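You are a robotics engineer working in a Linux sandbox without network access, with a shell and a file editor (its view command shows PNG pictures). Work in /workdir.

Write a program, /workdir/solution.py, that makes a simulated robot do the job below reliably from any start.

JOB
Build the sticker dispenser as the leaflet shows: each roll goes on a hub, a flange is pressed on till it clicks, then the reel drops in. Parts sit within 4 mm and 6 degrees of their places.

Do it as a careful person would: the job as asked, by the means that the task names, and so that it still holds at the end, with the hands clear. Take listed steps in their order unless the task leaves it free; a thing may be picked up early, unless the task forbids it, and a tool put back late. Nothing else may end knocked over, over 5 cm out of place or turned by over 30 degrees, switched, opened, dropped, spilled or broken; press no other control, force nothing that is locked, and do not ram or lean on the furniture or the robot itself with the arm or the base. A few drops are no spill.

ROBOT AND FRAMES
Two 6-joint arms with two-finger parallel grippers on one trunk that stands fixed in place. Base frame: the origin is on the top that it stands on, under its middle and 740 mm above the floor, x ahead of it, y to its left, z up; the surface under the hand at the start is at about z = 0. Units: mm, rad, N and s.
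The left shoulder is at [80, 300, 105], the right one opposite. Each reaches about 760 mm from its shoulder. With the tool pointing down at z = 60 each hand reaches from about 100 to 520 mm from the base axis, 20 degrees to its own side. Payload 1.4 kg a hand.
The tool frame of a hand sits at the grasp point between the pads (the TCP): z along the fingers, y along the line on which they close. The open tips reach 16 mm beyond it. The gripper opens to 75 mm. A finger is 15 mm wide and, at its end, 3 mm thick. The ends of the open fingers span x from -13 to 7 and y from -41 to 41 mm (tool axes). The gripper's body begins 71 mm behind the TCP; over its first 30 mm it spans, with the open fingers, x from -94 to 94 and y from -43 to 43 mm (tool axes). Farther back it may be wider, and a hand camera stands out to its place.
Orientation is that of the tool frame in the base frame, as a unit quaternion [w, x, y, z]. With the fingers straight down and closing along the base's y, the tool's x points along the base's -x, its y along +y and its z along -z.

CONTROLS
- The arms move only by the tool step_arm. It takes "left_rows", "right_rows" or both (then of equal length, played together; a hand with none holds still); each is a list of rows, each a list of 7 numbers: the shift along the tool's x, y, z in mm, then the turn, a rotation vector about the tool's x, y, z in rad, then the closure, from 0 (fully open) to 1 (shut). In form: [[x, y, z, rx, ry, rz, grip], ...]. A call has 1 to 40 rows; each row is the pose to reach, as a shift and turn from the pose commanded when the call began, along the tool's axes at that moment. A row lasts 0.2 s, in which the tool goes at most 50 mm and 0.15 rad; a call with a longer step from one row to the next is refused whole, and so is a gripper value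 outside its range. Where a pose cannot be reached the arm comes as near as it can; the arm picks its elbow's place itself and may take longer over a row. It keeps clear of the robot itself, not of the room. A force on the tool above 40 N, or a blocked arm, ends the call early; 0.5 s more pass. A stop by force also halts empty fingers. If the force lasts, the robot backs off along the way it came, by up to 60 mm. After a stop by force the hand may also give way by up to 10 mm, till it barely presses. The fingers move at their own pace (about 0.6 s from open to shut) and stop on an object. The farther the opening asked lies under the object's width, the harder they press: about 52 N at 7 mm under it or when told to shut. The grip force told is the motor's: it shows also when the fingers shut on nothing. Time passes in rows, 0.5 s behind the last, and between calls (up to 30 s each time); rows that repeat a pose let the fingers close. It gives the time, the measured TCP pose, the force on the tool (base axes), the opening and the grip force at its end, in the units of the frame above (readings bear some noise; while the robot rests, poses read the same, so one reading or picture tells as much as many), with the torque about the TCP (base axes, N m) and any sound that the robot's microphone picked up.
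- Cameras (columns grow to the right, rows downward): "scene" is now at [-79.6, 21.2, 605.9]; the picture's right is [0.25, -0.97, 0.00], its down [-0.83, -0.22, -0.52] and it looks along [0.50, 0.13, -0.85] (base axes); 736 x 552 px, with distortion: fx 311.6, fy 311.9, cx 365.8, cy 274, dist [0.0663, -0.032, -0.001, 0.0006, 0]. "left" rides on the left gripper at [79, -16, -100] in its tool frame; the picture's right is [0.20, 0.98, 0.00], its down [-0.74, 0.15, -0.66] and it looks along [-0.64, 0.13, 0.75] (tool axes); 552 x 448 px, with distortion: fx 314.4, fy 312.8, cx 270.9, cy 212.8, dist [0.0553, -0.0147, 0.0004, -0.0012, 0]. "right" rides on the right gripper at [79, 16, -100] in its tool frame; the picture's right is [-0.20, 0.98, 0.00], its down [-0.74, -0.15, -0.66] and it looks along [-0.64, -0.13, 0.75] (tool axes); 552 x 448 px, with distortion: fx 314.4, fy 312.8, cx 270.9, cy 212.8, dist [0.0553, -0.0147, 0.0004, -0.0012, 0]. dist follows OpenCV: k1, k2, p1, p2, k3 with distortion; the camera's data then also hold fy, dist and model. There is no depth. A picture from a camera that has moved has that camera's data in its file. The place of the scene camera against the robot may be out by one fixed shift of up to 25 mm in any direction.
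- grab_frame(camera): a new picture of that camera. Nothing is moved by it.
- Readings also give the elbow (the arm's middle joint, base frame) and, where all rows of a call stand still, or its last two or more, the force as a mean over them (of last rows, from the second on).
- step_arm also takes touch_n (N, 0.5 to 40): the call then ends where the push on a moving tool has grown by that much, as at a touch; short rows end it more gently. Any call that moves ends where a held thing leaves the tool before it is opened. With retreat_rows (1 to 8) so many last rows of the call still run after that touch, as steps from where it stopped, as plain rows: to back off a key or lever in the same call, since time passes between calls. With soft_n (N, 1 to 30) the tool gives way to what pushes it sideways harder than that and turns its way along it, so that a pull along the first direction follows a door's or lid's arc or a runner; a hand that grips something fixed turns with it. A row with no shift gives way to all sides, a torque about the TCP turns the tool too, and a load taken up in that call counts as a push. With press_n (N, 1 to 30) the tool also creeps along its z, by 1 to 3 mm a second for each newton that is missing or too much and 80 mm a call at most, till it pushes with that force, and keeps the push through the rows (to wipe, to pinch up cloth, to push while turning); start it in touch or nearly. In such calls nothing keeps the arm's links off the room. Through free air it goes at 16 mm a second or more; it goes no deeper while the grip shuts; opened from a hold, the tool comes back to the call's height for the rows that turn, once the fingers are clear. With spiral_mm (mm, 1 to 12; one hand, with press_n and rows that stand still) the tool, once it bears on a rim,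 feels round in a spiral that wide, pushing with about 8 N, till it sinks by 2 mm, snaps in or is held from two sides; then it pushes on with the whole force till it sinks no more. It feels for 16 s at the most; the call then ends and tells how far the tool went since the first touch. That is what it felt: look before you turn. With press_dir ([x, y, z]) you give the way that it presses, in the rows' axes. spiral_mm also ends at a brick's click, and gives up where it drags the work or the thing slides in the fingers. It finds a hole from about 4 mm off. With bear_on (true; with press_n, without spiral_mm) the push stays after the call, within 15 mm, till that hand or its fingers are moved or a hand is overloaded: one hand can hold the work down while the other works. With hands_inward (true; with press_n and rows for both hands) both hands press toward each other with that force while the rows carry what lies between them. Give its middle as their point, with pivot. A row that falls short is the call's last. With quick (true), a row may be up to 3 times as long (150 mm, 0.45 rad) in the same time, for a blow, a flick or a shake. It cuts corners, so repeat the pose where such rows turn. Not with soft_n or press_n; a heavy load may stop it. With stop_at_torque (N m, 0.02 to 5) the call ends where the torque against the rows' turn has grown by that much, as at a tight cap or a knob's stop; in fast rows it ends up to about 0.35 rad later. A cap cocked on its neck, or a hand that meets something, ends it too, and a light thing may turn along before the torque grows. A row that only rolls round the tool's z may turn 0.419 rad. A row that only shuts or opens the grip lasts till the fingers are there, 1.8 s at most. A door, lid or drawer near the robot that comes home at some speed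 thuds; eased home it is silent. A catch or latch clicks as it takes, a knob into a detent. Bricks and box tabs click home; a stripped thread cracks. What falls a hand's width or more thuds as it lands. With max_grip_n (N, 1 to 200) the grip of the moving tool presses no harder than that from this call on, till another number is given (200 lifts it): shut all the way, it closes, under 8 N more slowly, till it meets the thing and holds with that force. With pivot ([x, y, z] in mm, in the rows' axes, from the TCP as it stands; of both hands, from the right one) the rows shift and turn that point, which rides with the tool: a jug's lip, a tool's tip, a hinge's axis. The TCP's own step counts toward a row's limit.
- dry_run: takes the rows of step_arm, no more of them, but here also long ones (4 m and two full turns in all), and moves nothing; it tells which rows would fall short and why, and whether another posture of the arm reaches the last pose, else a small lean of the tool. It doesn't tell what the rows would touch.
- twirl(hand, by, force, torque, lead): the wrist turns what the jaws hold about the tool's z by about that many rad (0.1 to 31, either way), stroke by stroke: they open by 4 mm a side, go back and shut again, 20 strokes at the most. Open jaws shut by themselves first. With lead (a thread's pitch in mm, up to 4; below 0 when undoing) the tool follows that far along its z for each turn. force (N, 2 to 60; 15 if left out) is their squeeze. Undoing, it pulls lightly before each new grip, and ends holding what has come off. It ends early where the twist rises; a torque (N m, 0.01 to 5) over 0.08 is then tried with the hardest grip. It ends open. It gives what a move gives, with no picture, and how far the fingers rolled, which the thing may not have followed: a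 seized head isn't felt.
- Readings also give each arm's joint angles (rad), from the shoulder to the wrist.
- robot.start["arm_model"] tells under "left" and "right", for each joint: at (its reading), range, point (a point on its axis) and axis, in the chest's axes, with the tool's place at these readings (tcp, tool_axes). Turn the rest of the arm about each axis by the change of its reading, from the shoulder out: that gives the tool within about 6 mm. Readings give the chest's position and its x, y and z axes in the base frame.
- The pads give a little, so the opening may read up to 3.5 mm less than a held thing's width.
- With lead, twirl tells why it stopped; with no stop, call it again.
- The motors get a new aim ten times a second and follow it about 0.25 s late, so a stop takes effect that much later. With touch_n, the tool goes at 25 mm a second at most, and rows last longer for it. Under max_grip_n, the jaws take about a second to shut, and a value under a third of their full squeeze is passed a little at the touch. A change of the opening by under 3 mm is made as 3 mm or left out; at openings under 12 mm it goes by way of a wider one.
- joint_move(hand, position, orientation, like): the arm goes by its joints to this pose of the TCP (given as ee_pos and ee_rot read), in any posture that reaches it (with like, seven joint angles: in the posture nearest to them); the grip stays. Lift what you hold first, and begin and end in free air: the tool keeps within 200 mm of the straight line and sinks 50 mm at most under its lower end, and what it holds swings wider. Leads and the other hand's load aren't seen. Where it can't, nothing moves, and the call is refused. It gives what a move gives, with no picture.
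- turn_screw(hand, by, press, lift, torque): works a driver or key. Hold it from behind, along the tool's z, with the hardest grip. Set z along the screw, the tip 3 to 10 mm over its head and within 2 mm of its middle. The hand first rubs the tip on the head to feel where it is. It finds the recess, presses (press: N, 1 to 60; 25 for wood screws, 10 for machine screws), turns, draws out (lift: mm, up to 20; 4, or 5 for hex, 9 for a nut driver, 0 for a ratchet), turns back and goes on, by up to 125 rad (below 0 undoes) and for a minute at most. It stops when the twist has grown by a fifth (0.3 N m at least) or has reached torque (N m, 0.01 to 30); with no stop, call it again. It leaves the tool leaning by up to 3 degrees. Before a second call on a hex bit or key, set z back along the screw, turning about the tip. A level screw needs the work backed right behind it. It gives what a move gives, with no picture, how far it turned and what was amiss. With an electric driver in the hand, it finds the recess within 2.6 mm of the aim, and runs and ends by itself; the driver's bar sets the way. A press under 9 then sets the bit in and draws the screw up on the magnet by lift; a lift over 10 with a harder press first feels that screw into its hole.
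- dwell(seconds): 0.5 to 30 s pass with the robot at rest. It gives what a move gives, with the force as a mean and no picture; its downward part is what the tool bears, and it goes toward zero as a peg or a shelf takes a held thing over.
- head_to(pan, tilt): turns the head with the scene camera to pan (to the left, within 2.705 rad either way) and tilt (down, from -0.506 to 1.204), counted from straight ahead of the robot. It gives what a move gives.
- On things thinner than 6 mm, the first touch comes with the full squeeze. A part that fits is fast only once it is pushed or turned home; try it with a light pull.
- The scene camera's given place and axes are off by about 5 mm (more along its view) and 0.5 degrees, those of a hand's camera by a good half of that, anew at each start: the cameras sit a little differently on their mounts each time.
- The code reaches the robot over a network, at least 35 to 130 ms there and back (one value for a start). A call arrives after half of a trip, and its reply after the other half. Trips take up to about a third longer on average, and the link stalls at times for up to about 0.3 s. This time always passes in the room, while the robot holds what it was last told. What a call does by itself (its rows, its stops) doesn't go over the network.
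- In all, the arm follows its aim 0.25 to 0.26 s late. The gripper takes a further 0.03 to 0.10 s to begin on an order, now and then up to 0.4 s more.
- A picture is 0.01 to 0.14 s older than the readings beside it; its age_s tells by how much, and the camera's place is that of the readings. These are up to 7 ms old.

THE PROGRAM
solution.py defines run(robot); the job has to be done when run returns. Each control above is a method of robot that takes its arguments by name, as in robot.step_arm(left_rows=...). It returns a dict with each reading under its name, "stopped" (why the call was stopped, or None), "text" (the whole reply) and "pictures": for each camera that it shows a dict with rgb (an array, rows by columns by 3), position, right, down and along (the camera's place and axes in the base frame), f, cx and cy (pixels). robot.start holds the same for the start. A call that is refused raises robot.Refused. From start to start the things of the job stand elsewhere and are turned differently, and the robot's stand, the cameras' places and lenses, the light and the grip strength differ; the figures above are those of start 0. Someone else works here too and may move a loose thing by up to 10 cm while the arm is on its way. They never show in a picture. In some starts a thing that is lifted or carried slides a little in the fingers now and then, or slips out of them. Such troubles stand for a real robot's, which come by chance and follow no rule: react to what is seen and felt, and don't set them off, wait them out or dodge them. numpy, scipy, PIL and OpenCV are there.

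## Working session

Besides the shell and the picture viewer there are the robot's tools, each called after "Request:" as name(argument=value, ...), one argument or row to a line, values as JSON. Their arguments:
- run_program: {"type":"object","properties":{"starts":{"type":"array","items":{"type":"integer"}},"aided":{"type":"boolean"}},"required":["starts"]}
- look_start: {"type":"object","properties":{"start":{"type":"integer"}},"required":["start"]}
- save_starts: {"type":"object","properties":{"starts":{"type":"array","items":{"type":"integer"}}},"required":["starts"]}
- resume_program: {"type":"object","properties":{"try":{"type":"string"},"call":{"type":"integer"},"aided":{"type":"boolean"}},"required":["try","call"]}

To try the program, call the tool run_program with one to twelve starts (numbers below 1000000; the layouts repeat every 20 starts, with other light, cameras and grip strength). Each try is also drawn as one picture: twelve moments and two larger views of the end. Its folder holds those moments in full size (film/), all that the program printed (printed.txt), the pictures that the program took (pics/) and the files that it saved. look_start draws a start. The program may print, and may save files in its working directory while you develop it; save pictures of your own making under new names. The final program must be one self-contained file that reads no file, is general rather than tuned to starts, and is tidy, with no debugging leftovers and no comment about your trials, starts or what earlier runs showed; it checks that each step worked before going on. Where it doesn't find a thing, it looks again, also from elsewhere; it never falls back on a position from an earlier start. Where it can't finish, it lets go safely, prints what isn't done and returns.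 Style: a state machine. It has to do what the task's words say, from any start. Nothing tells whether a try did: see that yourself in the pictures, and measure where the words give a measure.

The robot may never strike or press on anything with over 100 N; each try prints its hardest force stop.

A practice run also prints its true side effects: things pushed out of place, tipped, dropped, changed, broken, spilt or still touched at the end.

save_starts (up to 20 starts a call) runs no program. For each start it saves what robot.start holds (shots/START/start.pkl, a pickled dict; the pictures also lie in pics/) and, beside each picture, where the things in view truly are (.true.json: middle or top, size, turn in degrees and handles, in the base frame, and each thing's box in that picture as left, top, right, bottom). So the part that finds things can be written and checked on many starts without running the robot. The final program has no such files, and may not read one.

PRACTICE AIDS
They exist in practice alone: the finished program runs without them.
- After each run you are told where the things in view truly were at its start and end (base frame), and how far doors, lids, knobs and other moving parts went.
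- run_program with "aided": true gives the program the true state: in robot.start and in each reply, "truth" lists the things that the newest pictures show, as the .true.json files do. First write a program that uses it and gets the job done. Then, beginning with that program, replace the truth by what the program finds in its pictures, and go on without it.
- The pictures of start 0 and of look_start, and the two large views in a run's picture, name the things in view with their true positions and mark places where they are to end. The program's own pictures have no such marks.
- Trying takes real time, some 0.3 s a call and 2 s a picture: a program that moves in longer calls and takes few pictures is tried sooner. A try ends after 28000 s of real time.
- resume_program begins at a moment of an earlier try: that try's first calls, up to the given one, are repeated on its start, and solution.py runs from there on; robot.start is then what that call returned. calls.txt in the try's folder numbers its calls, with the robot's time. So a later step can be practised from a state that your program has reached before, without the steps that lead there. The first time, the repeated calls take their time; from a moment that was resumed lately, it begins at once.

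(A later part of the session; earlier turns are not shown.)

Request:
run_program(
  starts=[27,33,36,37,28,20,22,23,26,29,31,35],
  aided=true,
)

```text
start 27: the program ran to its end; ended at 509 s after 331 calls; force stops 0; side effects: none; picture: runs/026_start27/film.png
truly, at the start (base frame, mm): dispenser base middle [401.0, 104.0, 52.0], turned 85.0 degrees; side cheek middle [440.0, 330.0, 49.0], turned -180.0 degrees; reel hub middle [388.0, 336.0, 46.0], turned -101.0 degrees; yellow sticker roll middle [402.0, -200.0, 30.0], turned 17.0 degrees; side cheek middle [440.0, -70.0, 49.0], turned 180.0 degrees; reel hub middle [335.0, -55.0, 55.0], turned 90.0 degrees; red sticker roll middle [387.0, 445.0, 30.0], turned -6.0 degrees; peel bar middle [254.0, 130.0, 23.0], turned -90.0 degrees; reel flange middle [207.0, -151.0, 13.0], turned -22.0 degrees; yellow t-shirt middle [329.0, -428.0, 32.0], its own corners (two of the hem, then the upper outer ends) [[325.0, -349.0, 1.0], [333.0, -421.0, 1.0], [231.0, -477.0, 1.0], [406.0, -373.0, 1.0]], the middle of its top edge [307.0, -512.0, 5.0], 20% lying open; green work board middle [355.0, 130.0, 12.0], turned -90.0 degrees; sticker dispenser leaflet middle [628.0, 128.0, 133.0], turned -90.0 degrees; duster middle [282.0, 695.0, 20.0], its own corners [[341.0, 718.0, 1.0], [401.0, 663.0, 24.0], [206.0, 648.0, 1.0], [282.0, 795.0, 1.0]], 23% lying open
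truly, at the end (base frame, mm): dispenser base middle [401.0, 104.0, 52.0], turned 85.0 degrees; side cheek middle [409.0, 191.0, 55.0], turned 85.0 degrees; reel hub middle [387.0, 154.0, 74.0], turned -5.0 degrees; yellow sticker roll middle [378.0, 60.0, 73.0], turned 175.0 degrees; side cheek middle [393.0, 17.0, 55.0], turned 85.0 degrees; reel hub middle [378.0, 59.0, 74.0], turned 175.0 degrees; red sticker roll middle [387.0, 154.0, 73.0], turned 175.0 degrees; peel bar middle [431.0, 101.0, 49.0], turned -95.0 degrees; reel flange middle [389.0, 181.0, 74.0], turned -5.0 degrees; reel flange middle [375.0, 31.0, 74.0], turned -5.0 degrees; green work board middle [355.0, 130.0, 12.0], turned -90.0 degrees; sticker dispenser leaflet middle [628.0, 128.0, 133.0], turned -90.0 degrees; yellow t-shirt middle [329.0, -428.0, 32.0], its own corners (two of the hem, then the upper outer ends) [[325.0, -349.0, 1.0], [333.0, -421.0, 1.0], [231.0, -477.0, 1.0], [406.0, -373.0, 1.0]], the middle of its top edge [307.0, -512.0, 5.0], 20% lying open
Trouble with the bar: no way is found.
Traceback (most recent call last):
  File "solution.py", line 2561, in run
    job.run()
    ~~~~~~~^^
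  File "solution.py", line 2183, in run
    self.state = getattr(self, self.state)()
                 ~~~~~~~~~~~~~~~~~~~~~~~~~^^
  File "solution.py", line 2382, in verify
    for arms in ([self.current.arm], self.arms):
                  ^^^^^^^^^^^^^^^^
AttributeError: 'NoneType' object has no attribute 'arm'

calls 331 t 507.4 real 622/816

start 33: the program ran to its end; ended at 597 s after 342 calls; force stops 0; side effects: none; picture: runs/026_start33/film.png
truly, at the start (base frame, mm): dispenser base middle [375.0, -270.0, 52.0], turned -90.0 degrees; side cheek middle [440.0, -70.0, 49.0], turned 180.0 degrees; reel hub middle [380.0, -58.0, 53.0], turned -98.0 degrees; yellow sticker roll middle [427.0, -625.0, 27.0], turned -156.0 degrees; side cheek middle [440.0, -470.0, 49.0], turned 180.0 degrees; reel hub middle [380.0, -434.0, 53.0], turned -38.0 degrees; red sticker roll middle [438.0, 121.0, 21.0], turned 7.0 degrees; peel bar middle [254.0, -270.0, 23.0], turned -90.0 degrees; reel flange middle [277.0, 60.0, 15.0], turned 84.0 degrees; reel flange middle [255.0, -454.0, 15.0], turned -73.0 degrees; duster middle [282.0, 295.0, 20.0], its own corners [[341.0, 318.0, 1.0], [401.0, 263.0, 24.0], [206.0, 248.0, 1.0], [282.0, 395.0, 1.0]], 23% lying open; yellow t-shirt middle [329.0, -828.0, 32.0], its own corners (two of the hem, then the upper outer ends) [[325.0, -749.0, 1.0], [333.0, -821.0, 1.0], [231.0, -877.0, 1.0], [406.0, -773.0, 1.0]], the middle of its top edge [307.0, -912.0, 5.0], 20% lying open; green work board middle [355.0, -270.0, 12.0], turned -90.0 degrees
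truly, at the end (base frame, mm): dispenser base middle [376.0, -270.0, 52.0], turned -90.0 degrees; side cheek middle [375.0, -357.0, 55.0], turned -90.0 degrees; reel hub middle [394.0, -224.0, 74.0], turned 0.0 degrees; yellow sticker roll middle [393.0, -225.0, 73.0], turned 0.0 degrees; side cheek middle [375.0, -183.0, 55.0], turned -90.0 degrees; reel hub middle [135.0, -851.0, 19.0], turned 25.0 degrees; red sticker roll middle [438.0, 121.0, 21.0], turned 7.0 degrees; peel bar middle [255.0, -273.0, 23.0], turned -91.0 degrees; reel flange middle [393.0, -196.0, 74.0], turned -180.0 degrees; reel flange middle [256.0, -454.0, 15.0], turned -73.0 degrees; duster middle [282.0, 295.0, 20.0], its own corners [[341.0, 318.0, 1.0], [401.0, 263.0, 24.0], [206.0, 248.0, 1.0], [282.0, 395.0, 1.0]], 23% lying open; yellow t-shirt middle [329.0, -828.0, 32.0], its own corners (two of the hem, then the upper outer ends) [[325.0, -749.0, 1.0], [333.0, -821.0, 1.0], [231.0, -877.0, 1.0], [406.0, -773.0, 1.0]], the middle of its top edge [307.0, -912.0, 5.0], 20% lying open
Trouble with the hub for the red roll: the right hand does not get to its place.
Trouble with the hub for the red roll: the right hand does not get to its place.
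Trouble with the hub for the red roll: the right hand does not get to its place.
Trouble with the hub for the red roll: the right hand does not get to its place.
Trouble with the hub for the red roll: the right hand does not get to its place.
Trouble with the hub for the red roll: the right hand does not get to its place.
Trouble with the hub for the red roll: the right hand does not get to its place.
Trouble with the hub for the red roll: the right hand does not get to its place.
Trouble with the hub for the red roll: the right hand does not get to its place.
Trouble with the hub for the red roll: no way is found.
Not done: the hub for the red roll and the steps after it.
calls 342 t 596.8 real 669/858

start 36: the program ran to its end; ended at 656 s after 350 calls; force stops 0; side effects: none; picture: runs/026_start36/film.png
truly, at the start (base frame, mm): dispenser base middle [375.0, -220.0, 52.0], turned -90.0 degrees; side cheek middle [440.0, -20.0, 49.0], turned 180.0 degrees; reel hub middle [335.0, -35.0, 55.0], turned 90.0 degrees; yellow sticker roll middle [424.0, -557.0, 30.0], turned 39.0 degrees; side cheek middle [440.0, -420.0, 49.0], turned 180.0 degrees; reel hub middle [359.0, -440.0, 53.0], turned 132.0 degrees; red sticker roll middle [364.0, 137.0, 27.0], turned 80.0 degrees; peel bar middle [254.0, -220.0, 23.0], turned -90.0 degrees; reel flange middle [245.0, 75.0, 15.0], turned -178.0 degrees; reel flange middle [212.0, -423.0, 14.0], turned 11.0 degrees; duster middle [282.0, 345.0, 20.0], its own corners [[341.0, 368.0, 1.0], [401.0, 313.0, 24.0], [206.0, 298.0, 1.0], [282.0, 445.0, 1.0]], 23% lying open; yellow t-shirt middle [329.0, -778.0, 32.0], its own corners (two of the hem, then the upper outer ends) [[325.0, -699.0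, 1.0], [333.0, -771.0, 1.0], [231.0, -827.0, 1.0], [406.0, -723.0, 1.0]], the middle of its top edge [307.0, -862.0, 5.0], 20% lying open; green work board middle [355.0, -220.0, 12.0], turned -90.0 degrees
truly, at the end (base frame, mm): dispenser base middle [375.0, -220.0, 52.0], turned -90.0 degrees; side cheek middle [375.0, -307.0, 55.0], turned -90.0 degrees; reel hub middle [392.0, -172.0, 74.0], turned -180.0 degrees; yellow sticker roll middle [392.0, -173.0, 73.0], turned -180.0 degrees; side cheek middle [375.0, -133.0, 55.0], turned -90.0 degrees; reel hub middle [393.0, -268.0, 74.0], turned -180.0 degrees; red sticker roll middle [393.0, -268.0, 73.0], turned 0.0 degrees; peel bar middle [241.0, -219.0, 21.0], turned -101.0 degrees; reel flange middle [393.0, -296.0, 74.0], turned -180.0 degrees; reel flange middle [392.0, -144.0, 74.0], turned -180.0 degrees; yellow t-shirt middle [329.0, -778.0, 32.0], its own corners (two of the hem, then the upper outer ends) [[325.0, -699.0, 1.0], [333.0, -771.0, 1.0], [231.0, -827.0, 1.0], [406.0, -723.0, 1.0]], the middle of its top edge [307.0, -862.0, 5.0], 20% lying open; duster middle [282.0, 345.0, 20.0], its own corners [[341.0, 368.0, 1.0], [401.0, 313.0, 24.0], [206.0, 298.0, 1.0], [282.0, 445.0, 1.0]], 23% lying open
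Trouble with the yellow reel: the left hand does not get to its place.
Trouble with the bar: no way is found.
Trouble with the bar: no way is found.
Trouble with the bar: no way is found.
Trouble with the bar: no way is found.
Not done: the bar and the steps after it.
calls 350 t 656.0 real 692/883

start 37: the program ran to its end; ended at 508 s after 360 calls; force stops 0; side effects: none; picture: runs/026_start37/film.png
truly, at the start (base frame, mm): dispenser base middle [366.0, 6.0, 52.0], turned 89.0 degrees; side cheek middle [440.0, 230.0, 49.0], turned 180.0 degrees; reel hub middle [331.0, 182.0, 53.0], turned -105.0 degrees; yellow sticker roll middle [404.0, -266.0, 30.0], turned 106.0 degrees; side cheek middle [440.0, -170.0, 49.0], turned 180.0 degrees; reel hub middle [335.0, -155.0, 55.0], turned 90.0 degrees; red sticker roll middle [447.0, 360.0, 30.0], turned 113.0 degrees; peel bar middle [254.0, 30.0, 23.0], turned -90.0 degrees; reel flange middle [208.0, 273.0, 13.0], turned -164.0 degrees; reel flange middle [238.0, -314.0, 14.0], turned -64.0 degrees; yellow t-shirt middle [329.0, -528.0, 32.0], its own corners (two of the hem, then the upper outer ends) [[325.0, -449.0, 1.0], [333.0, -521.0, 1.0], [231.0, -577.0, 1.0], [406.0, -473.0, 1.0]], the middle of its top edge [307.0, -612.0, 5.0], 20% lying open; green work board middle [355.0, 30.0, 12.0], turned -90.0 degrees; duster middle [282.0, 595.0, 20.0], its own corners [[341.0, 618.0, 1.0], [401.0, 563.0, 24.0], [206.0, 548.0, 1.0], [282.0, 695.0, 1.0]], 23% lying open; sticker dispenser leaflet middle [621.0, 41.0, 133.0], turned -93.0 degrees
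truly, at the end (base frame, mm): dispenser base middle [366.0, 6.0, 52.0], turned 89.0 degrees; side cheek middle [368.0, 93.0, 55.0], turned 89.0 degrees; reel hub middle [349.0, 54.0, 74.0], turned 179.0 degrees; yellow sticker roll middle [347.0, -41.0, 73.0], turned 179.0 degrees; side cheek middle [364.0, -81.0, 55.0], turned 89.0 degrees; reel hub middle [347.0, -41.0, 74.0], turned 179.0 degrees; red sticker roll middle [350.0, 55.0, 73.0], turned 179.0 degrees; peel bar middle [396.0, 5.0, 49.0], turned -91.0 degrees; reel flange middle [350.0, 82.0, 74.0], turned -1.0 degrees; reel flange middle [346.0, -69.0, 74.0], turned 179.0 degrees; duster middle [282.0, 595.0, 20.0], its own corners [[341.0, 618.0, 1.0], [401.0, 563.0, 24.0], [206.0, 548.0, 1.0], [282.0, 695.0, 1.0]], 23% lying open; yellow t-shirt middle [329.0, -528.0, 32.0], its own corners (two of the hem, then the upper outer ends) [[325.0, -449.0, 1.0], [333.0, -521.0, 1.0], [231.0, -577.0, 1.0], [406.0, -473.0, 1.0]], the middle of its top edge [307.0, -612.0, 5.0], 20% lying open
The dispenser is built.
calls 360 t 507.5 real 637/786

start 28: the program ran to its end; ended at 590 s after 353 calls; force stops 0; side effects: none; picture: runs/026_start28/film.png
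truly, at the start (base frame, mm): dispenser base middle [375.0, 30.0, 52.0], turned -90.0 degrees; side cheek middle [440.0, 230.0, 49.0], turned 180.0 degrees; reel hub middle [428.0, 171.0, 28.0], turned -175.0 degrees; yellow sticker roll middle [362.0, -292.0, 30.0], turned -112.0 degrees; side cheek middle [440.0, -170.0, 49.0], turned 180.0 degrees; reel hub middle [411.0, -144.0, 44.0], turned 93.0 degrees; red sticker roll middle [402.0, 346.0, 30.0], turned -128.0 degrees; peel bar middle [254.0, 30.0, 23.0], turned -90.0 degrees; reel flange middle [196.0, 260.0, 11.0], turned 98.0 degrees; reel flange middle [213.0, -189.0, 15.0], turned 63.0 degrees; yellow t-shirt middle [329.0, -528.0, 32.0], its own corners (two of the hem, then the upper outer ends) [[325.0, -449.0, 1.0], [333.0, -521.0, 1.0], [231.0, -577.0, 1.0], [406.0, -473.0, 1.0]], the middle of its top edge [307.0, -612.0, 5.0], 20% lying open; green work board middle [355.0, 30.0, 12.0], turned -90.0 degrees; sticker dispenser leaflet middle [631.0, 86.0, 133.0], turned -90.0 degrees; duster middle [282.0, 595.0, 20.0], its own corners [[341.0, 618.0, 1.0], [401.0, 563.0, 24.0], [206.0, 548.0, 1.0], [282.0, 695.0, 1.0]], 23% lying open
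truly, at the end (base frame, mm): dispenser base middle [375.0, 30.0, 52.0], turned -90.0 degrees; side cheek middle [375.0, 117.0, 55.0], turned -90.0 degrees; reel hub middle [392.0, -18.0, 74.0], turned 180.0 degrees; yellow sticker roll middle [393.0, 76.0, 73.0], turned 0.0 degrees; side cheek middle [375.0, -57.0, 55.0], turned -90.0 degrees; reel hub middle [393.0, 77.0, 74.0], turned 180.0 degrees; red sticker roll middle [392.0, -17.0, 73.0], turned -180.0 degrees; peel bar middle [344.0, 30.0, 49.0], turned -90.0 degrees; reel flange middle [392.0, -46.0, 74.0], turned 180.0 degrees; reel flange middle [393.0, 105.0, 74.0], turned 0.0 degrees; duster middle [282.0, 595.0, 20.0], its own corners [[341.0, 618.0, 1.0], [401.0, 563.0, 24.0], [206.0, 548.0, 1.0], [282.0, 695.0, 1.0]], 23% lying open; yellow t-shirt middle [329.0, -528.0, 32.0], its own corners (two of the hem, then the upper outer ends) [[325.0, -449.0, 1.0], [333.0, -521.0, 1.0], [231.0, -577.0, 1.0], [406.0, -473.0, 1.0]], the middle of its top edge [307.0, -612.0, 5.0], 20% lying open
The dispenser is built.
calls 353 t 590.1 real 656/846

start 20: the program ran to its end; ended at 676 s after 446 calls; force stops 0; side effects: none; picture: runs/026_start20/film.png
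truly, at the start (base frame, mm): dispenser base middle [375.0, 130.0, 52.0], turned -90.0 degrees; side cheek middle [440.0, 330.0, 49.0], turned 180.0 degrees; reel hub middle [335.0, 315.0, 55.0], turned 90.0 degrees; yellow sticker roll middle [372.0, -219.0, 28.0], turned 35.0 degrees; side cheek middle [440.0, -70.0, 49.0], turned 180.0 degrees; reel hub middle [384.0, -82.0, 53.0], turned -92.0 degrees; red sticker roll middle [393.0, 481.0, 28.0], turned -145.0 degrees; peel bar middle [254.0, 130.0, 23.0], turned -90.0 degrees; reel flange middle [199.0, 389.0, 12.0], turned -93.0 degrees; reel flange middle [168.0, -232.0, 6.0], turned -104.0 degrees; yellow t-shirt middle [329.0, -428.0, 32.0], its own corners (two of the hem, then the upper outer ends) [[325.0, -349.0, 1.0], [333.0, -421.0, 1.0], [231.0, -477.0, 1.0], [406.0, -373.0, 1.0]], the middle of its top edge [307.0, -512.0, 5.0], 20% lying open; green work board middle [355.0, 130.0, 12.0], turned -90.0 degrees; sticker dispenser leaflet middle [615.0, 27.0, 133.0], turned -88.0 degrees; duster middle [282.0, 695.0, 20.0], its own corners [[341.0, 718.0, 1.0], [401.0, 663.0, 24.0], [206.0, 648.0, 1.0], [282.0, 795.0, 1.0]], 23% lying open
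truly, at the end (base frame, mm): dispenser base middle [375.0, 130.0, 52.0], turned -90.0 degrees; side cheek middle [375.0, 217.0, 55.0], turned -90.0 degrees; reel hub middle [394.0, 82.0, 74.0], turned -180.0 degrees; yellow sticker roll middle [392.0, 175.0, 73.0], turned -180.0 degrees; side cheek middle [375.0, 43.0, 55.0], turned -90.0 degrees; reel hub middle [392.0, 176.0, 74.0], turned 0.0 degrees; red sticker roll middle [394.0, 83.0, 73.0], turned -180.0 degrees; peel bar middle [345.0, 130.0, 49.0], turned -90.0 degrees; reel flange middle [392.0, 204.0, 74.0], turned 0.0 degrees; reel flange middle [394.0, 54.0, 74.0], turned 0.0 degrees; yellow t-shirt middle [329.0, -428.0, 32.0], its own corners (two of the hem, then the upper outer ends) [[325.0, -349.0, 1.0], [333.0, -421.0, 1.0], [231.0, -477.0, 1.0], [406.0, -373.0, 1.0]], the middle of its top edge [307.0, -512.0, 5.0], 20% lying open
The dispenser is built.
calls 446 t 676.1 real 799/967

start 22: the program ran to its end; ended at 716 s after 451 calls; force stops 0; side effects: none; picture: runs/026_start22/film.png
truly, at the start (base frame, mm): dispenser base middle [325.0, -220.0, 52.0], turned -90.0 degrees; side cheek middle [390.0, -20.0, 49.0], turned -180.0 degrees; reel hub middle [334.0, -16.0, 53.0], turned -162.0 degrees; yellow sticker roll middle [360.0, -569.0, 28.0], turned -179.0 degrees; side cheek middle [390.0, -420.0, 49.0], turned -180.0 degrees; reel hub middle [299.0, -324.0, 42.0], turned 1.0 degrees; red sticker roll middle [200.0, -65.0, 30.0], turned -117.0 degrees; peel bar middle [204.0, -220.0, 23.0], turned -90.0 degrees; reel flange middle [244.0, 190.0, 6.0], turned -90.0 degrees; reel flange middle [203.0, -590.0, 6.0], turned -65.0 degrees; green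 work board middle [305.0, -220.0, 12.0], turned -90.0 degrees; sticker dispenser leaflet middle [558.0, -195.0, 133.0], turned -90.0 degrees; duster middle [232.0, 345.0, 20.0], its own corners [[291.0, 368.0, 1.0], [351.0, 313.0, 24.0], [156.0, 298.0, 1.0], [232.0, 445.0, 1.0]], 23% lying open
truly, at the end (base frame, mm): dispenser base middle [325.0, -220.0, 52.0], turned -90.0 degrees; side cheek middle [326.0, -307.0, 55.0], turned -90.0 degrees; reel hub middle [344.0, -173.0, 74.0], turned 0.0 degrees; yellow sticker roll middle [344.0, -174.0, 73.0], turned 180.0 degrees; side cheek middle [326.0, -133.0, 55.0], turned -90.0 degrees; reel hub middle [343.0, -267.0, 74.0], turned -179.0 degrees; red sticker roll middle [343.0, -268.0, 73.0], turned 1.0 degrees; peel bar middle [296.0, -219.0, 49.0], turned -90.0 degrees; reel flange middle [344.0, -145.0, 74.0], turned -1.0 degrees; reel flange middle [343.0, -295.0, 74.0], turned -179.0 degrees; yellow t-shirt middle [279.0, -778.0, 32.0], its own corners (two of the hem, then the upper outer ends) [[275.0, -699.0, 1.0], [283.0, -771.0, 1.0], [181.0, -827.0, 1.0], [356.0, -723.0, 1.0]], the middle of its top edge [257.0, -862.0, 5.0], 20% lying open; duster middle [232.0, 345.0, 20.0], its own corners [[291.0, 368.0, 1.0], [351.0, 313.0, 24.0], [156.0, 298.0, 1.0], [232.0, 445.0, 1.0]], 23% lying open
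The dispenser is built.
calls 451 t 715.5 real 811/1011

start 23: the program ran to its end; ended at 474 s after 290 calls; force stops 0; side effects: none; picture: runs/026_start23/film.png
truly, at the start (base frame, mm): dispenser base middle [390.0, 221.0, 52.0], turned -70.0 degrees; side cheek middle [440.0, 430.0, 49.0], turned 180.0 degrees; reel hub middle [335.0, 415.0, 55.0], turned 90.0 degrees; yellow sticker roll middle [396.0, -105.0, 30.0], turned 165.0 degrees; side cheek middle [440.0, 30.0, 49.0], turned 180.0 degrees; reel hub middle [335.0, 45.0, 55.0], turned 90.0 degrees; red sticker roll middle [453.0, 557.0, 30.0], turned -63.0 degrees; peel bar middle [254.0, 230.0, 23.0], turned -90.0 degrees; reel flange middle [57.0, 481.0, 6.0], turned -171.0 degrees; reel flange middle [133.0, 16.0, 6.0], turned -41.0 degrees; yellow t-shirt middle [329.0, -328.0, 32.0], its own corners (two of the hem, then the upper outer ends) [[325.0, -249.0, 1.0], [333.0, -321.0, 1.0], [231.0, -377.0, 1.0], [406.0, -273.0, 1.0]], the middle of its top edge [307.0, -412.0, 5.0], 20% lying open; duster middle [282.0, 795.0, 20.0], its own corners [[341.0, 818.0, 1.0], [401.0, 763.0, 24.0], [206.0, 748.0, 1.0], [282.0, 895.0, 1.0]], 23% lying open; green work board middle [355.0, 230.0, 12.0], turned -90.0 degrees
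truly, at the end (base frame, mm): dispenser base middle [390.0, 221.0, 52.0], turned -70.0 degrees; side cheek middle [419.0, 139.0, 55.0], turned -70.0 degrees; reel hub middle [390.0, 272.0, 74.0], turned -160.0 degrees; yellow sticker roll middle [390.0, 272.0, 73.0], turned 20.0 degrees; side cheek middle [360.0, 303.0, 55.0], turned -70.0 degrees; reel hub middle [423.0, 182.0, 74.0], turned -160.0 degrees; red sticker roll middle [423.0, 183.0, 73.0], turned 20.0 degrees; peel bar middle [362.0, 211.0, 49.0], turned -70.0 degrees; reel flange middle [380.0, 298.0, 74.0], turned -160.0 degrees; reel flange middle [433.0, 156.0, 74.0], turned -160.0 degrees; duster middle [282.0, 795.0, 20.0], its own corners [[341.0, 818.0, 1.0], [401.0, 763.0, 24.0], [206.0, 748.0, 1.0], [282.0, 895.0, 1.0]], 23% lying open; yellow t-shirt middle [329.0, -328.0, 32.0], its own corners (two of the hem, then the upper outer ends) [[325.0, -249.0, 1.0], [333.0, -321.0, 1.0], [231.0, -377.0, 1.0], [406.0, -273.0, 1.0]], the middle of its top edge [307.0, -412.0, 5.0], 20% lying open
Trouble with the red reel: the right hand does not get to its place.
The dispenser is built.
calls 290 t 473.7 real 554/693

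start 26: the program ran to its end; ended at 552 s after 367 calls; force stops 0; side effects: none; picture: runs/026_start26/film.png
truly, at the start (base frame, mm): dispenser base middle [375.0, 30.0, 52.0], turned -90.0 degrees; side cheek middle [440.0, 230.0, 49.0], turned 180.0 degrees; reel hub middle [373.0, 206.0, 53.0], turned 65.0 degrees; yellow sticker roll middle [431.0, -304.0, 30.0], turned -105.0 degrees; side cheek middle [440.0, -170.0, 49.0], turned 180.0 degrees; reel hub middle [327.0, -187.0, 53.0], turned -160.0 degrees; red sticker roll middle [428.0, 346.0, 30.0], turned 87.0 degrees; peel bar middle [254.0, 30.0, 23.0], turned -90.0 degrees; reel flange middle [241.0, 251.0, 15.0], turned -85.0 degrees; reel flange middle [223.0, -195.0, 15.0], turned 73.0 degrees; yellow t-shirt middle [329.0, -528.0, 32.0], its own corners (two of the hem, then the upper outer ends) [[325.0, -449.0, 1.0], [333.0, -521.0, 1.0], [231.0, -577.0, 1.0], [406.0, -473.0, 1.0]], the middle of its top edge [307.0, -612.0, 5.0], 20% lying open; green work board middle [355.0, 30.0, 12.0], turned -90.0 degrees; duster middle [282.0, 595.0, 20.0], its own corners [[341.0, 618.0, 1.0], [401.0, 563.0, 24.0], [206.0, 548.0, 1.0], [282.0, 695.0, 1.0]], 23% lying open; sticker dispenser leaflet middle [625.0, 26.0, 133.0], turned -91.0 degrees
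truly, at the end (base frame, mm): dispenser base middle [375.0, 30.0, 52.0], turned -90.0 degrees; side cheek middle [375.0, 117.0, 55.0], turned -90.0 degrees; reel hub middle [393.0, 78.0, 74.0], turned 180.0 degrees; yellow sticker roll middle [393.0, 78.0, 73.0], turned 180.0 degrees; side cheek middle [375.0, -57.0, 55.0], turned -90.0 degrees; reel hub middle [392.0, -18.0, 74.0], turned 0.0 degrees; red sticker roll middle [392.0, -17.0, 73.0], turned 180.0 degrees; peel bar middle [346.0, 30.0, 49.0], turned -90.0 degrees; reel flange middle [393.0, 106.0, 74.0], turned 0.0 degrees; reel flange middle [392.0, -46.0, 74.0], turned 0.0 degrees; duster middle [282.0, 595.0, 20.0], its own corners [[341.0, 618.0, 1.0], [401.0, 563.0, 24.0], [206.0, 548.0, 1.0], [282.0, 695.0, 1.0]], 23% lying open; yellow t-shirt middle [329.0, -528.0, 32.0], its own corners (two of the hem, then the upper outer ends) [[325.0, -449.0, 1.0], [333.0, -521.0, 1.0], [231.0, -577.0, 1.0], [406.0, -473.0, 1.0]], the middle of its top edge [307.0, -612.0, 5.0], 20% lying open
The dispenser is built.
calls 367 t 552.2 real 681/841

start 29: the program ran to its end; ended at 467 s after 290 calls; force stops 0; side effects: none; picture: runs/026_start29/film.png
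truly, at the start (base frame, mm): dispenser base middle [375.0, 130.0, 52.0], turned -90.0 degrees; side cheek middle [440.0, 330.0, 49.0], turned 180.0 degrees; reel hub middle [341.0, 284.0, 53.0], turned -87.0 degrees; yellow sticker roll middle [421.0, -202.0, 30.0], turned -60.0 degrees; side cheek middle [440.0, -70.0, 49.0], turned 180.0 degrees; reel hub middle [335.0, -55.0, 55.0], turned 90.0 degrees; red sticker roll middle [375.0, 488.0, 26.0], turned 69.0 degrees; peel bar middle [254.0, 130.0, 23.0], turned -90.0 degrees; reel flange middle [222.0, -239.0, 6.0], turned 68.0 degrees; yellow t-shirt middle [329.0, -428.0, 32.0], its own corners (two of the hem, then the upper outer ends) [[325.0, -349.0, 1.0], [333.0, -421.0, 1.0], [231.0, -477.0, 1.0], [406.0, -373.0, 1.0]], the middle of its top edge [307.0, -512.0, 5.0], 20% lying open; green work board middle [355.0, 130.0, 12.0], turned -90.0 degrees; sticker dispenser leaflet middle [615.0, 112.0, 133.0], turned -91.0 degrees; duster middle [282.0, 695.0, 20.0], its own corners [[341.0, 718.0, 1.0], [401.0, 663.0, 24.0], [206.0, 648.0, 1.0], [282.0, 795.0, 1.0]], 23% lying open
truly, at the end (base frame, mm): dispenser base middle [375.0, 130.0, 52.0], turned -90.0 degrees; side cheek middle [375.0, 217.0, 55.0], turned -90.0 degrees; reel hub middle [393.0, 83.0, 76.0], turned 1.0 degrees; yellow sticker roll middle [393.0, 178.0, 73.0], turned 0.0 degrees; side cheek middle [375.0, 43.0, 55.0], turned -90.0 degrees; reel hub middle [393.0, 177.0, 74.0], turned -180.0 degrees; red sticker roll middle [393.0, 83.0, 75.0], turned 177.0 degrees; peel bar middle [344.0, 130.0, 49.0], turned -90.0 degrees; reel flange middle [392.0, 205.0, 74.0], turned 0.0 degrees; reel flange middle [393.0, 55.0,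 78.0], turned -7.0 degrees; yellow t-shirt middle [329.0, -428.0, 32.0], its own corners (two of the hem, then the upper outer ends) [[325.0, -349.0, 1.0], [333.0, -421.0, 1.0], [231.0, -477.0, 1.0], [406.0, -373.0, 1.0]], the middle of its top edge [307.0, -512.0, 5.0], 20% lying open
The dispenser is built.
calls 290 t 466.6 real 537/682

start 31: the program ran to its end; ended at 442 s after 291 calls; force stops 0; side effects: none; picture: runs/026_start31/film.png
truly, at the start (base frame, mm): dispenser base middle [375.0, 30.0, 52.0], turned -90.0 degrees; side cheek middle [440.0, 230.0, 49.0], turned 180.0 degrees; reel hub middle [349.0, 245.0, 53.0], turned 107.0 degrees; yellow sticker roll middle [400.0, -322.0, 27.0], turned -172.0 degrees; side cheek middle [440.0, -170.0, 49.0], turned 180.0 degrees; reel hub middle [335.0, -155.0, 55.0], turned 90.0 degrees; red sticker roll middle [419.0, 383.0, 27.0], turned -116.0 degrees; peel bar middle [254.0, 30.0, 23.0], turned -90.0 degrees; reel flange middle [209.0, 374.0, 13.0], turned -145.0 degrees; reel flange middle [240.0, -175.0, 15.0], turned 66.0 degrees; yellow t-shirt middle [329.0, -528.0, 32.0], its own corners (two of the hem, then the upper outer ends) [[325.0, -449.0, 1.0], [333.0, -521.0, 1.0], [231.0, -577.0, 1.0], [406.0, -473.0, 1.0]], the middle of its top edge [307.0, -612.0, 5.0], 20% lying open; green work board middle [355.0, 30.0, 12.0], turned -90.0 degrees; sticker dispenser leaflet middle [623.0, 50.0, 133.0], turned -92.0 degrees; duster middle [282.0, 595.0, 20.0], its own corners [[341.0, 618.0, 1.0], [401.0, 563.0, 24.0], [206.0, 548.0, 1.0], [282.0, 695.0, 1.0]], 23% lying open
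truly, at the end (base frame, mm): dispenser base middle [375.0, 30.0, 52.0], turned -90.0 degrees; side cheek middle [375.0, 117.0, 55.0], turned -90.0 degrees; reel hub middle [392.0, -18.0, 74.0], turned 0.0 degrees; yellow sticker roll middle [393.0, 78.0, 73.0], turned 0.0 degrees; side cheek middle [375.0, -57.0, 55.0], turned -90.0 degrees; reel hub middle [393.0, 78.0, 74.0], turned -180.0 degrees; red sticker roll middle [392.0, -17.0, 73.0], turned 0.0 degrees; peel bar middle [345.0, 29.0, 49.0], turned -90.0 degrees; reel flange middle [392.0, -46.0, 74.0], turned 0.0 degrees; reel flange middle [392.0, 106.0, 74.0], turned -180.0 degrees; duster middle [282.0, 595.0, 20.0], its own corners [[341.0, 618.0, 1.0], [401.0, 563.0, 24.0], [206.0, 548.0, 1.0], [282.0, 695.0, 1.0]], 23% lying open; yellow t-shirt middle [329.0, -528.0, 32.0], its own corners (two of the hem, then the upper outer ends) [[325.0, -449.0, 1.0], [333.0, -521.0, 1.0], [231.0, -577.0, 1.0], [406.0, -473.0, 1.0]], the middle of its top edge [307.0, -612.0, 5.0], 20% lying open
The dispenser is built.
calls 291 t 442.2 real 506/654

start 35: the program ran to its end; ended at 592 s after 360 calls; force stops 0; side effects: none; picture: runs/026_start35/film.png
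truly, at the start (base frame, mm): dispenser base middle [347.0, 50.0, 52.0], turned 3.0 degrees; side cheek middle [390.0, 280.0, 49.0], turned 180.0 degrees; reel hub middle [330.0, 236.0, 53.0], turned -139.0 degrees; yellow sticker roll middle [361.0, -285.0, 26.0], turned 104.0 degrees; side cheek middle [390.0, -120.0, 49.0], turned 180.0 degrees; reel hub middle [285.0, -105.0, 55.0], turned 90.0 degrees; red sticker roll middle [307.0, 452.0, 21.0], turned 8.0 degrees; peel bar middle [204.0, 80.0, 23.0], turned -90.0 degrees; reel flange middle [244.0, 352.0, 15.0], turned 90.0 degrees; reel flange middle [198.0, -204.0, 15.0], turned 45.0 degrees; yellow t-shirt middle [279.0, -478.0, 32.0], its own corners (two of the hem, then the upper outer ends) [[275.0, -399.0, 1.0], [283.0, -471.0, 1.0], [181.0, -527.0, 1.0], [356.0, -423.0, 1.0]], the middle of its top edge [257.0, -562.0, 5.0], 20% lying open; green work board middle [305.0, 80.0, 12.0], turned -90.0 degrees; sticker dispenser leaflet middle [576.0, 71.0, 133.0], turned -91.0 degrees; duster middle [232.0, 645.0, 20.0], its own corners [[291.0, 668.0, 1.0], [351.0, 613.0, 24.0], [156.0, 598.0, 1.0], [232.0, 745.0, 1.0]], 23% lying open
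truly, at the end (base frame, mm): dispenser base middle [347.0, 50.0, 52.0], turned 3.0 degrees; side cheek middle [260.0, 44.0, 55.0], turned 3.0 degrees; reel hub middle [393.0, 71.0, 74.0], turned -86.0 degrees; yellow sticker roll middle [300.0, 64.0, 73.0], turned -86.0 degrees; side cheek middle [434.0, 56.0, 55.0], turned 4.0 degrees; reel hub middle [299.0, 65.0, 74.0], turned 94.0 degrees; red sticker roll middle [392.0, 71.0, 73.0], turned 94.0 degrees; peel bar middle [349.0, 20.0, 49.0], turned -176.0 degrees; reel flange middle [421.0, 73.0, 74.0], turned 94.0 degrees; reel flange middle [271.0, 63.0, 74.0], turned 94.0 degrees; yellow t-shirt middle [279.0, -478.0, 32.0], its own corners (two of the hem, then the upper outer ends) [[275.0, -399.0, 1.0], [283.0, -471.0, 1.0], [181.0, -527.0, 1.0], [356.0, -423.0, 1.0]], the middle of its top edge [257.0, -562.0, 5.0], 20% lying open
Trouble with the bar: the bar has slipped in the fingers.
The dispenser is built.
calls 360 t 591.9 real 644/811
```

```bash
cd /workdir && cat src/80_job.py src/75_plans.py
```

```text
# ---------------------------------------------------------------- the job

class Job:
    """The state machine. Each state does one thing and returns the name of the next.

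    survey -> decide -> plan -> take -> bring -> insert (-> press) -> release -> verify -> decide ... -> check -> finish.
    decide picks the leaflet's first step that is not done. Trouble in any state leads to recover.
    """

    PATIENCE = 80

    def __init__(self, robot):
        self.robot, self.room = robot, Room()
        self.arms = [Arm(robot, name) for name in SIDE]
        self.eyes = Eyes(robot, self.room, self.arms)
        self.hands = Hands(self.room, self.eyes, self.arms)
        self.planner = Planner(self.room, self.hands, self.arms)
        self.state, self.step, self.effort = 'survey', 'the base', Counter()
        self.parts, self.seats, self.current, self.workplace = [], [], None, (None, None)
        self.doubtful, self.checked = [], False

    def run(self):
        while self.state != 'done':
            checkpoint(self)  #D
            self.effort[self.step] += 1
            overdue = self.effort[self.step] - self.PATIENCE
            if overdue > 0 and not any(arm.load for arm in self.arms):
                self.state = 'finish'
            elif overdue > 20:
                self.state = 'lower'
            try:
                self.state = getattr(self, self.state)()
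            except (Trouble, self.robot.Refused) as trouble:
                print('Trouble with %s: %s.' % (self.step, trouble))
                note('TROUBLE', trouble)  #D
                self.effort[self.step] += 3
                self.state = 'done' if self.state == 'finish' and overdue > 0 or overdue > 40 else 'recover'
        print('Not done: %s and the steps after it.' % self.step if self.step else 'The dispenser is built.')

    @property
    def base(self):
        return next(iter(self.room.parts('base')), None)

    def fitted(self, kind):
        return [body for body in members(self.room.parts('base')) if body.kind == kind]

    # -------- looking

    def survey(self):
        """Raises and parks the arms, finds the parts and lets each hand learn its errors."""
        self.eyes.overview(self.robot.start['pictures']['scene'])
        for arm in self.arms:
            arm.drive([arm.q - SHOULDER * 0.33], 20)
        for arm in self.arms:
            self.hands.park(arm)
        self.eyes.overview()
        self.look_around(lambda: not self.room.board)
        if not self.room.board:
            return 'finish'
        for arm, block in zip(self.arms, block_seats(self.room.board)[::-1]):
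            for point in (block.T[:3, 3], self.base.T[:3, 3] if self.base else self.room.board.centre):
                self.hands.look_at(point + 20 * EZ, [arm])
        return 'search' if self.room.missing else 'decide'

    def look_around(self, needed):
        """Turns the head both ways for as long as is needed, and back."""
        pan, tilt = self.robot.start['head pan, tilt']
        for aside in (0.55, -0.55, 0) if needed() else ():
            if needed() or not aside:
                self.robot.head_to(pan=pan + aside, tilt=tilt)
                self.eyes.overview()

    def search(self):
        """Looks for missing parts: with the head turned both ways, then with the hands all round.

        A hub that is nowhere to be seen with its roll on has lost it.
        """
        for arm in self.arms:
            self.hands.park(arm)
        self.look_around(lambda: self.room.missing)
        spots = [(body.centre, self.arms) for body in self.room.missing if body.cov is not None]
        spots += [(foot_of(arm.side) * [1, 1, 0] + turn(EZ * arm.side * heading * DEG) @ (reach, 0, 20), [arm])
                  for reach, headings in ((210, (80, 35)), (380, (60, 25, -10, -45)), (210, (-15, -70)))
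                  for arm in self.arms for heading in headings]
        for point, arms in spots:
            if self.room.missing:
                self.hands.look_at(point, arms)
        for hub in [body for body in self.room.missing if body.riders]:
            while hub.riders:
                self.room.shed(hub)
        return 'decide'

    # -------- deciding

    def adopt(self):
        """Counts the parts that a hand's camera has seen on their seats as fitted; a flange has to click instead."""
        for part in list(self.room.placed):
            for seat in seats_for(self.room, part):
                if part.inspected and part.kind != 'flange' and seat.holds(part):
                    self.room.attach(part, seat.holder)
                    break

    def decide(self):
        """Sets the parts and the seats of the first step that is not done."""
        self.adopt()
        self.eyes.overview()
        base, room = self.base, self.room
        if not base:
            return self.aim_at('the base', [], [])
        if len(self.fitted('cheek')) < 2:
            free = [seat for seat in cheek_seats(base) if not any(seat.holds(cheek, 15, 30) for cheek in base.riders)]
            return self.aim_at('cheek %d' % (3 - len(free)), room.parts('cheek'), free)
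        for colour in ('yellow', 'red'):
            if not self.fitted(colour):
                return self.decide_reel(colour)
        if not self.fitted('bar'):
            return self.aim_at('the bar', room.parts('bar'), [bar_seat(base), bar_seat(base).let_go_higher(8)])
        return 'check'

    def decide_reel(self, colour):
        room, blocks = self.room, block_seats(self.room.board)
        hub = next((hub for hub in room.parts('hub') if hub.riders and hub.riders[0].kind == colour), None)
        if hub and len(hub.riders) == 2:
            return self.aim_at('the %s reel' % colour, [hub], [reel_seat(self.base, colour)])
        if not hub:
            if self.workplace[0] not in room.placed or self.workplace[0].riders:
                self.workplace = self.planner.workplace(self.base, colour)
            hub, blocks = self.workplace[0], [self.workplace[1]]
        if not hub or not any(block.holds(hub) for block in blocks):
            return self.aim_at('the hub for the %s roll' % colour, [hub] * bool(hub), blocks)
        if not hub.riders:
            return self.aim_at('the %s roll' % colour, room.parts(colour), [roll_seat(hub)])
        return self.aim_at('the flange on the %s roll' % colour, room.parts('flange'), [flange_seat(hub)])

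    def aim_at(self, step, parts, seats):
        self.step, self.parts, self.seats = step, parts, seats
        if not parts:
            self.effort[step] += 30
        return 'plan' if parts else 'search'

    def plan(self):
        """Finds the next leg. Its part and its seat are looked at closely before it is begun."""
        self.current = self.planner.next_leg(self.parts, self.seats)
        involved = [self.current.part] if self.current else self.parts
        involved += [seat.holder for seat in self.seats if seat.holder is not self.room.board]
        unsure = [body for body in involved if not body.inspected]
        if unsure:
            self.hands.inspect(unsure[0], self.arms if not self.current or unsure[0] is not self.current.part
                               or unsure[0] in self.hands.in_vain else [self.current.arm])
            return 'decide'
        if not self.current:
            self.workplace = (None, None)
            for body in self.room.placed:
                body.inspected = False
            self.effort[self.step] += 10
            raise Trouble('no way is found')
        p = self.current  #D
        note('PLAN', self.step, '|', p.part.kind, p.part.centre, p.arm.name, 'lean', p.leg.grasp.lean, 'cost', p.cost, 'to', p.seat.T[:3, 3], p.seat.holder.kind)  #D
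        return 'take'

    # -------- doing

    def take(self):
        plan = self.current
        rise = self.hands.source(plan.part).rise
        if not self.hands.approach(plan.leg, plan.part):
            return 'decide'
        self.hands.grip(plan.arm, plan.part)
        self.hands.lift(plan.arm, rise)
        return 'bring'

    def bring(self):
        """Carries the load to its seat or, if that cannot be done as things are now, to a rest."""
        plan, holder = self.current, self.current.seat.holder
        if not self.room.is_sure_of(holder):
            self.eyes.overview()
            if holder in self.room.placed:
                self.hands.inspect(holder, [plan.arm])
        stance = self.hands.stance(plan.arm, plan.seat)
        if not self.room.is_sure_of(holder) or stance.T is None:
            return 'set_aside'
        return 'insert' if self.hands.bring(plan.arm, plan.seat, stance) else 'bring'

    def set_aside(self):
        """Makes a free place the goal of the load: one on which it stays put or, failing that, any."""
        plan = self.current
        for attitude in (None, DOWN @ plan.part.T[:3, :3]):
            stances = [(self.hands.stance(plan.arm, rest).cost, rest) for rest in rests(self.room, plan.part, attitude)]
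            cost, rest = min(stances, key=lambda entry: entry[0], default=(np.inf, None))
            if cost < np.inf:
                plan.seat = rest
                return 'bring'
        return 'lower'

    def lower(self):
        """The last resort with a load: however it is held, it is set down over a free place or where it is."""
        arm = self.current.arm
        if self.current.troubles < 8:
            self.hands.move_over_free_place(arm)
        arm.lower_load()
        self.hands.let_go(arm)
        return 'decide'

    def insert(self):
        plan = self.current
        if not self.hands.insert(plan.arm, plan.seat):
            plan.arm.mishaps[plan.leg.grasp] += 2
            return 'set_aside' if plan.seat.depth else 'lower'
        return 'press' if plan.part.kind == 'flange' and plan.seat.holder.kind == 'hub' else 'release'

    def press(self):
        self.hands.press(self.current.arm, self.current.seat)
        return 'release'

    def release(self):
        """Lets go of the load. A flange that has clicked is from then on one with its hub."""
        plan, holder = self.current, self.current.seat.holder
        self.hands.let_go(plan.arm)
        plan.part.move(plan.seat.nearest(plan.part, plan.part.T))
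        if holder is not self.room.board:
            holder.cov = holder.cov + holder.leeway(0.7, 0.4)
        if holder.kind == 'hub' and plan.part.kind == 'flange' and plan.arm.clicked:
            self.room.attach(plan.part, holder)
        self.eyes.look(plan.arm)
        self.doubtful = [plan.part]
        return 'verify'

    def verify(self):
        """Looks at parts till it is clear whether they are on their seats."""
        for part in self.doubtful:
            for arms in ([self.current.arm], self.arms):
                if part in self.room.placed and not part.inspected:
                    self.hands.inspect(part, arms)
            note('left', part.kind, part.inspected, part.snug, *[np.array(s.offset(part)) for s in seats_for(self.room, part)], truth(self.room, part))  #D
        return 'decide'

    def recover(self):
        """Gets the hands clear after trouble, forgets a load that has gone, and looks afresh."""
        reply, plan = self.robot.dwell(seconds=3), self.current
        for arm in self.arms:
            arm.read(reply)
        if plan:
            plan.troubles += 1
            plan.arm.mishaps[plan.leg.grasp] += 0.7
        if plan and plan.arm.load:
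            arm = plan.arm
            if 'pop' in arm.heard and len(arm.load.riders) == 2:
                self.room.shed(arm.load)
            if arm.gap < 1.2:
                self.room.missing.append(arm.forget_load())
            elif plan.troubles > 5 or abs(arm.gap - arm.grasp.width) > 6:
                return 'lower'
            else:
                self.hands.back_off(arm)
                return 'bring' if plan.troubles < 3 else 'set_aside'
        for arm in self.arms:
            self.hands.get_clear(arm)
            self.hands.park(arm)
        self.eyes.overview()
        return 'search' if self.room.missing else 'decide'

    # -------- ending

    def check(self):
        """Doubts the reels and the bar once more, so that each has to be seen on its seat again."""
        if self.checked:
            self.step = None
            return 'finish'
        self.checked, self.doubtful = True, [part for part in self.base.riders if part.kind != 'cheek']
        for part in self.doubtful:
            self.room.detach(part, self.base)
        return 'verify'

    def finish(self):
        """Takes the hands away."""
        for arm in self.arms:
            self.hands.get_clear(arm)
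            self.hands.park(arm)
        return 'done'


def run(robot):
    Job(robot).run()
# ---------------------------------------------------------------- choosing what to do

class Plan:
    """A leg that takes a part to a seat. Its cost includes that of the way on from there."""

    def __init__(self, leg, part, seat, onward=0.0):
        self.leg, self.arm, self.part, self.seat = leg, leg.arm, part, seat
        self.cost, self.troubles = leg.cost + seat.cost + onward, 0


class Planner:
    """Finds the next leg on the way of some part to some seat."""

    DETOUR = 20.0

    def __init__(self, room, hands, arms):
        self.room, self.hands, self.arms = room, hands, arms

    def next_leg(self, parts, seats):
        return (self.direct(parts, seats) or self.relayed(parts, seats)
                or self.relayed(parts, seats, twice=True) or self.clearing(parts, seats))

    def direct(self, parts, seats):
        """The cheapest plan that brings one of the parts to one of the seats, or None."""
        best = None
        for part in parts:
            source = self.hands.source(part)
            for seat in seats:
                limit = best.cost - seat.cost if best else np.inf
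                leg = best_leg(self.arms, grasps_for(part), source, self.hands.target(part, seat), limit)
                best = Plan(leg, part, seat) if leg else best
        return best

    def relayed(self, parts, seats, twice=False):
        """The first of the legs that lead to one of the seats by way of a rest, or of two rests; or None."""
        best = None
        for part in parts:
            def leg(start, end, spent=0.0):
                return best_leg(self.arms, grasps_for(part), start, end, best.cost - spent if best else np.inf)

            source, targets = self.hands.source(part), [self.hands.target(part, seat) for seat in seats]
            targets = [target for target in targets if target.is_open(self.arms)]
            stops = rests(self.room, part) if targets and source.is_open(self.arms) else []
            middle = (part.centre + seats[0].T[:3, 3]) / 2
            stops.sort(key=lambda stop: np.linalg.norm(stop.T[:3, 3] - middle))
            if twice:
                targets = [self.hands.target(part, stop) for stop in stops
                           if any(leg(self.hands.source(part, stop.T), target) for target in targets)]
            for k, stop in enumerate(stops):
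                if best and k >= 32:
                    break
                first = leg(source, self.hands.target(part, stop), 4)
                onward = first and self.hands.source(part, stop.T)
                for target in targets if first else ():
                    second = leg(onward, target, first.cost + stop.cost)
                    best = Plan(first, part, stop, second.cost) if second else best
        return best

    def clearing(self, parts, seats):
        """A plan that takes a loose part out of the way, or None."""
        spots = np.array([part.centre for part in parts] + [seat.T[:3, 3] for seat in seats])

        def away(point):
            return np.linalg.norm((spots - point)[:, :2], axis=1).min()

        holders = [seat.holder for seat in seats]
        loose = [body for body in self.room.placed if body.kind != 'base' and body not in holders and away(body.centre) < 190]
        for body in sorted(loose, key=lambda body: away(body.centre)):
            self.room.placed.remove(body)
            others = [part for part in parts if part is not body]
            helps = self.direct(others, seats) or self.relayed(others, seats)
            self.room.placed.append(body)
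            stops = [stop for stop in rests(self.room, body) if away(stop.T[:3, 3]) > 130] if helps else []
            plan = self.direct([body], stops[:24])
            if plan:
                return plan
        return None

    def workplace(self, base, colour):
        """The bare hub and the block with which a reel is made most easily."""
        def cost(parts, seat):
            plan = self.direct(parts, [seat])
            return plan.cost if plan else self.DETOUR

        def setting_up(hub, block):
            plan = self.direct([hub], [block]) or self.relayed([hub], [block])
            return plan.cost if plan else 2 * self.DETOUR

        options, hubs = [], self.room.parts('hub')
        for block in block_seats(self.room.board):
            there = [hub for hub in hubs if block.holds(hub)]
            for hub in [hub for hub in there or hubs if not hub.riders]:
                total, T = 0 if there else setting_up(hub, block), hub.T
                hub.move(block.T)
                total += cost(self.room.parts(colour), roll_seat(hub)) + cost(self.room.parts('flange'), flange_seat(hub))
                hub.riders = [Body(colour, roll_seat(hub).T), Body('flange', flange_seat(hub).T)]
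                total += cost([hub], reel_seat(base, colour))
                hub.riders = []
                hub.move(T)
                options.append((total, hub, block))
        note('workplaces', np.array([o[0] for o in options]))  #D
        return min(options, key=lambda option: option[0], default=(0, None, None))[1:]
```

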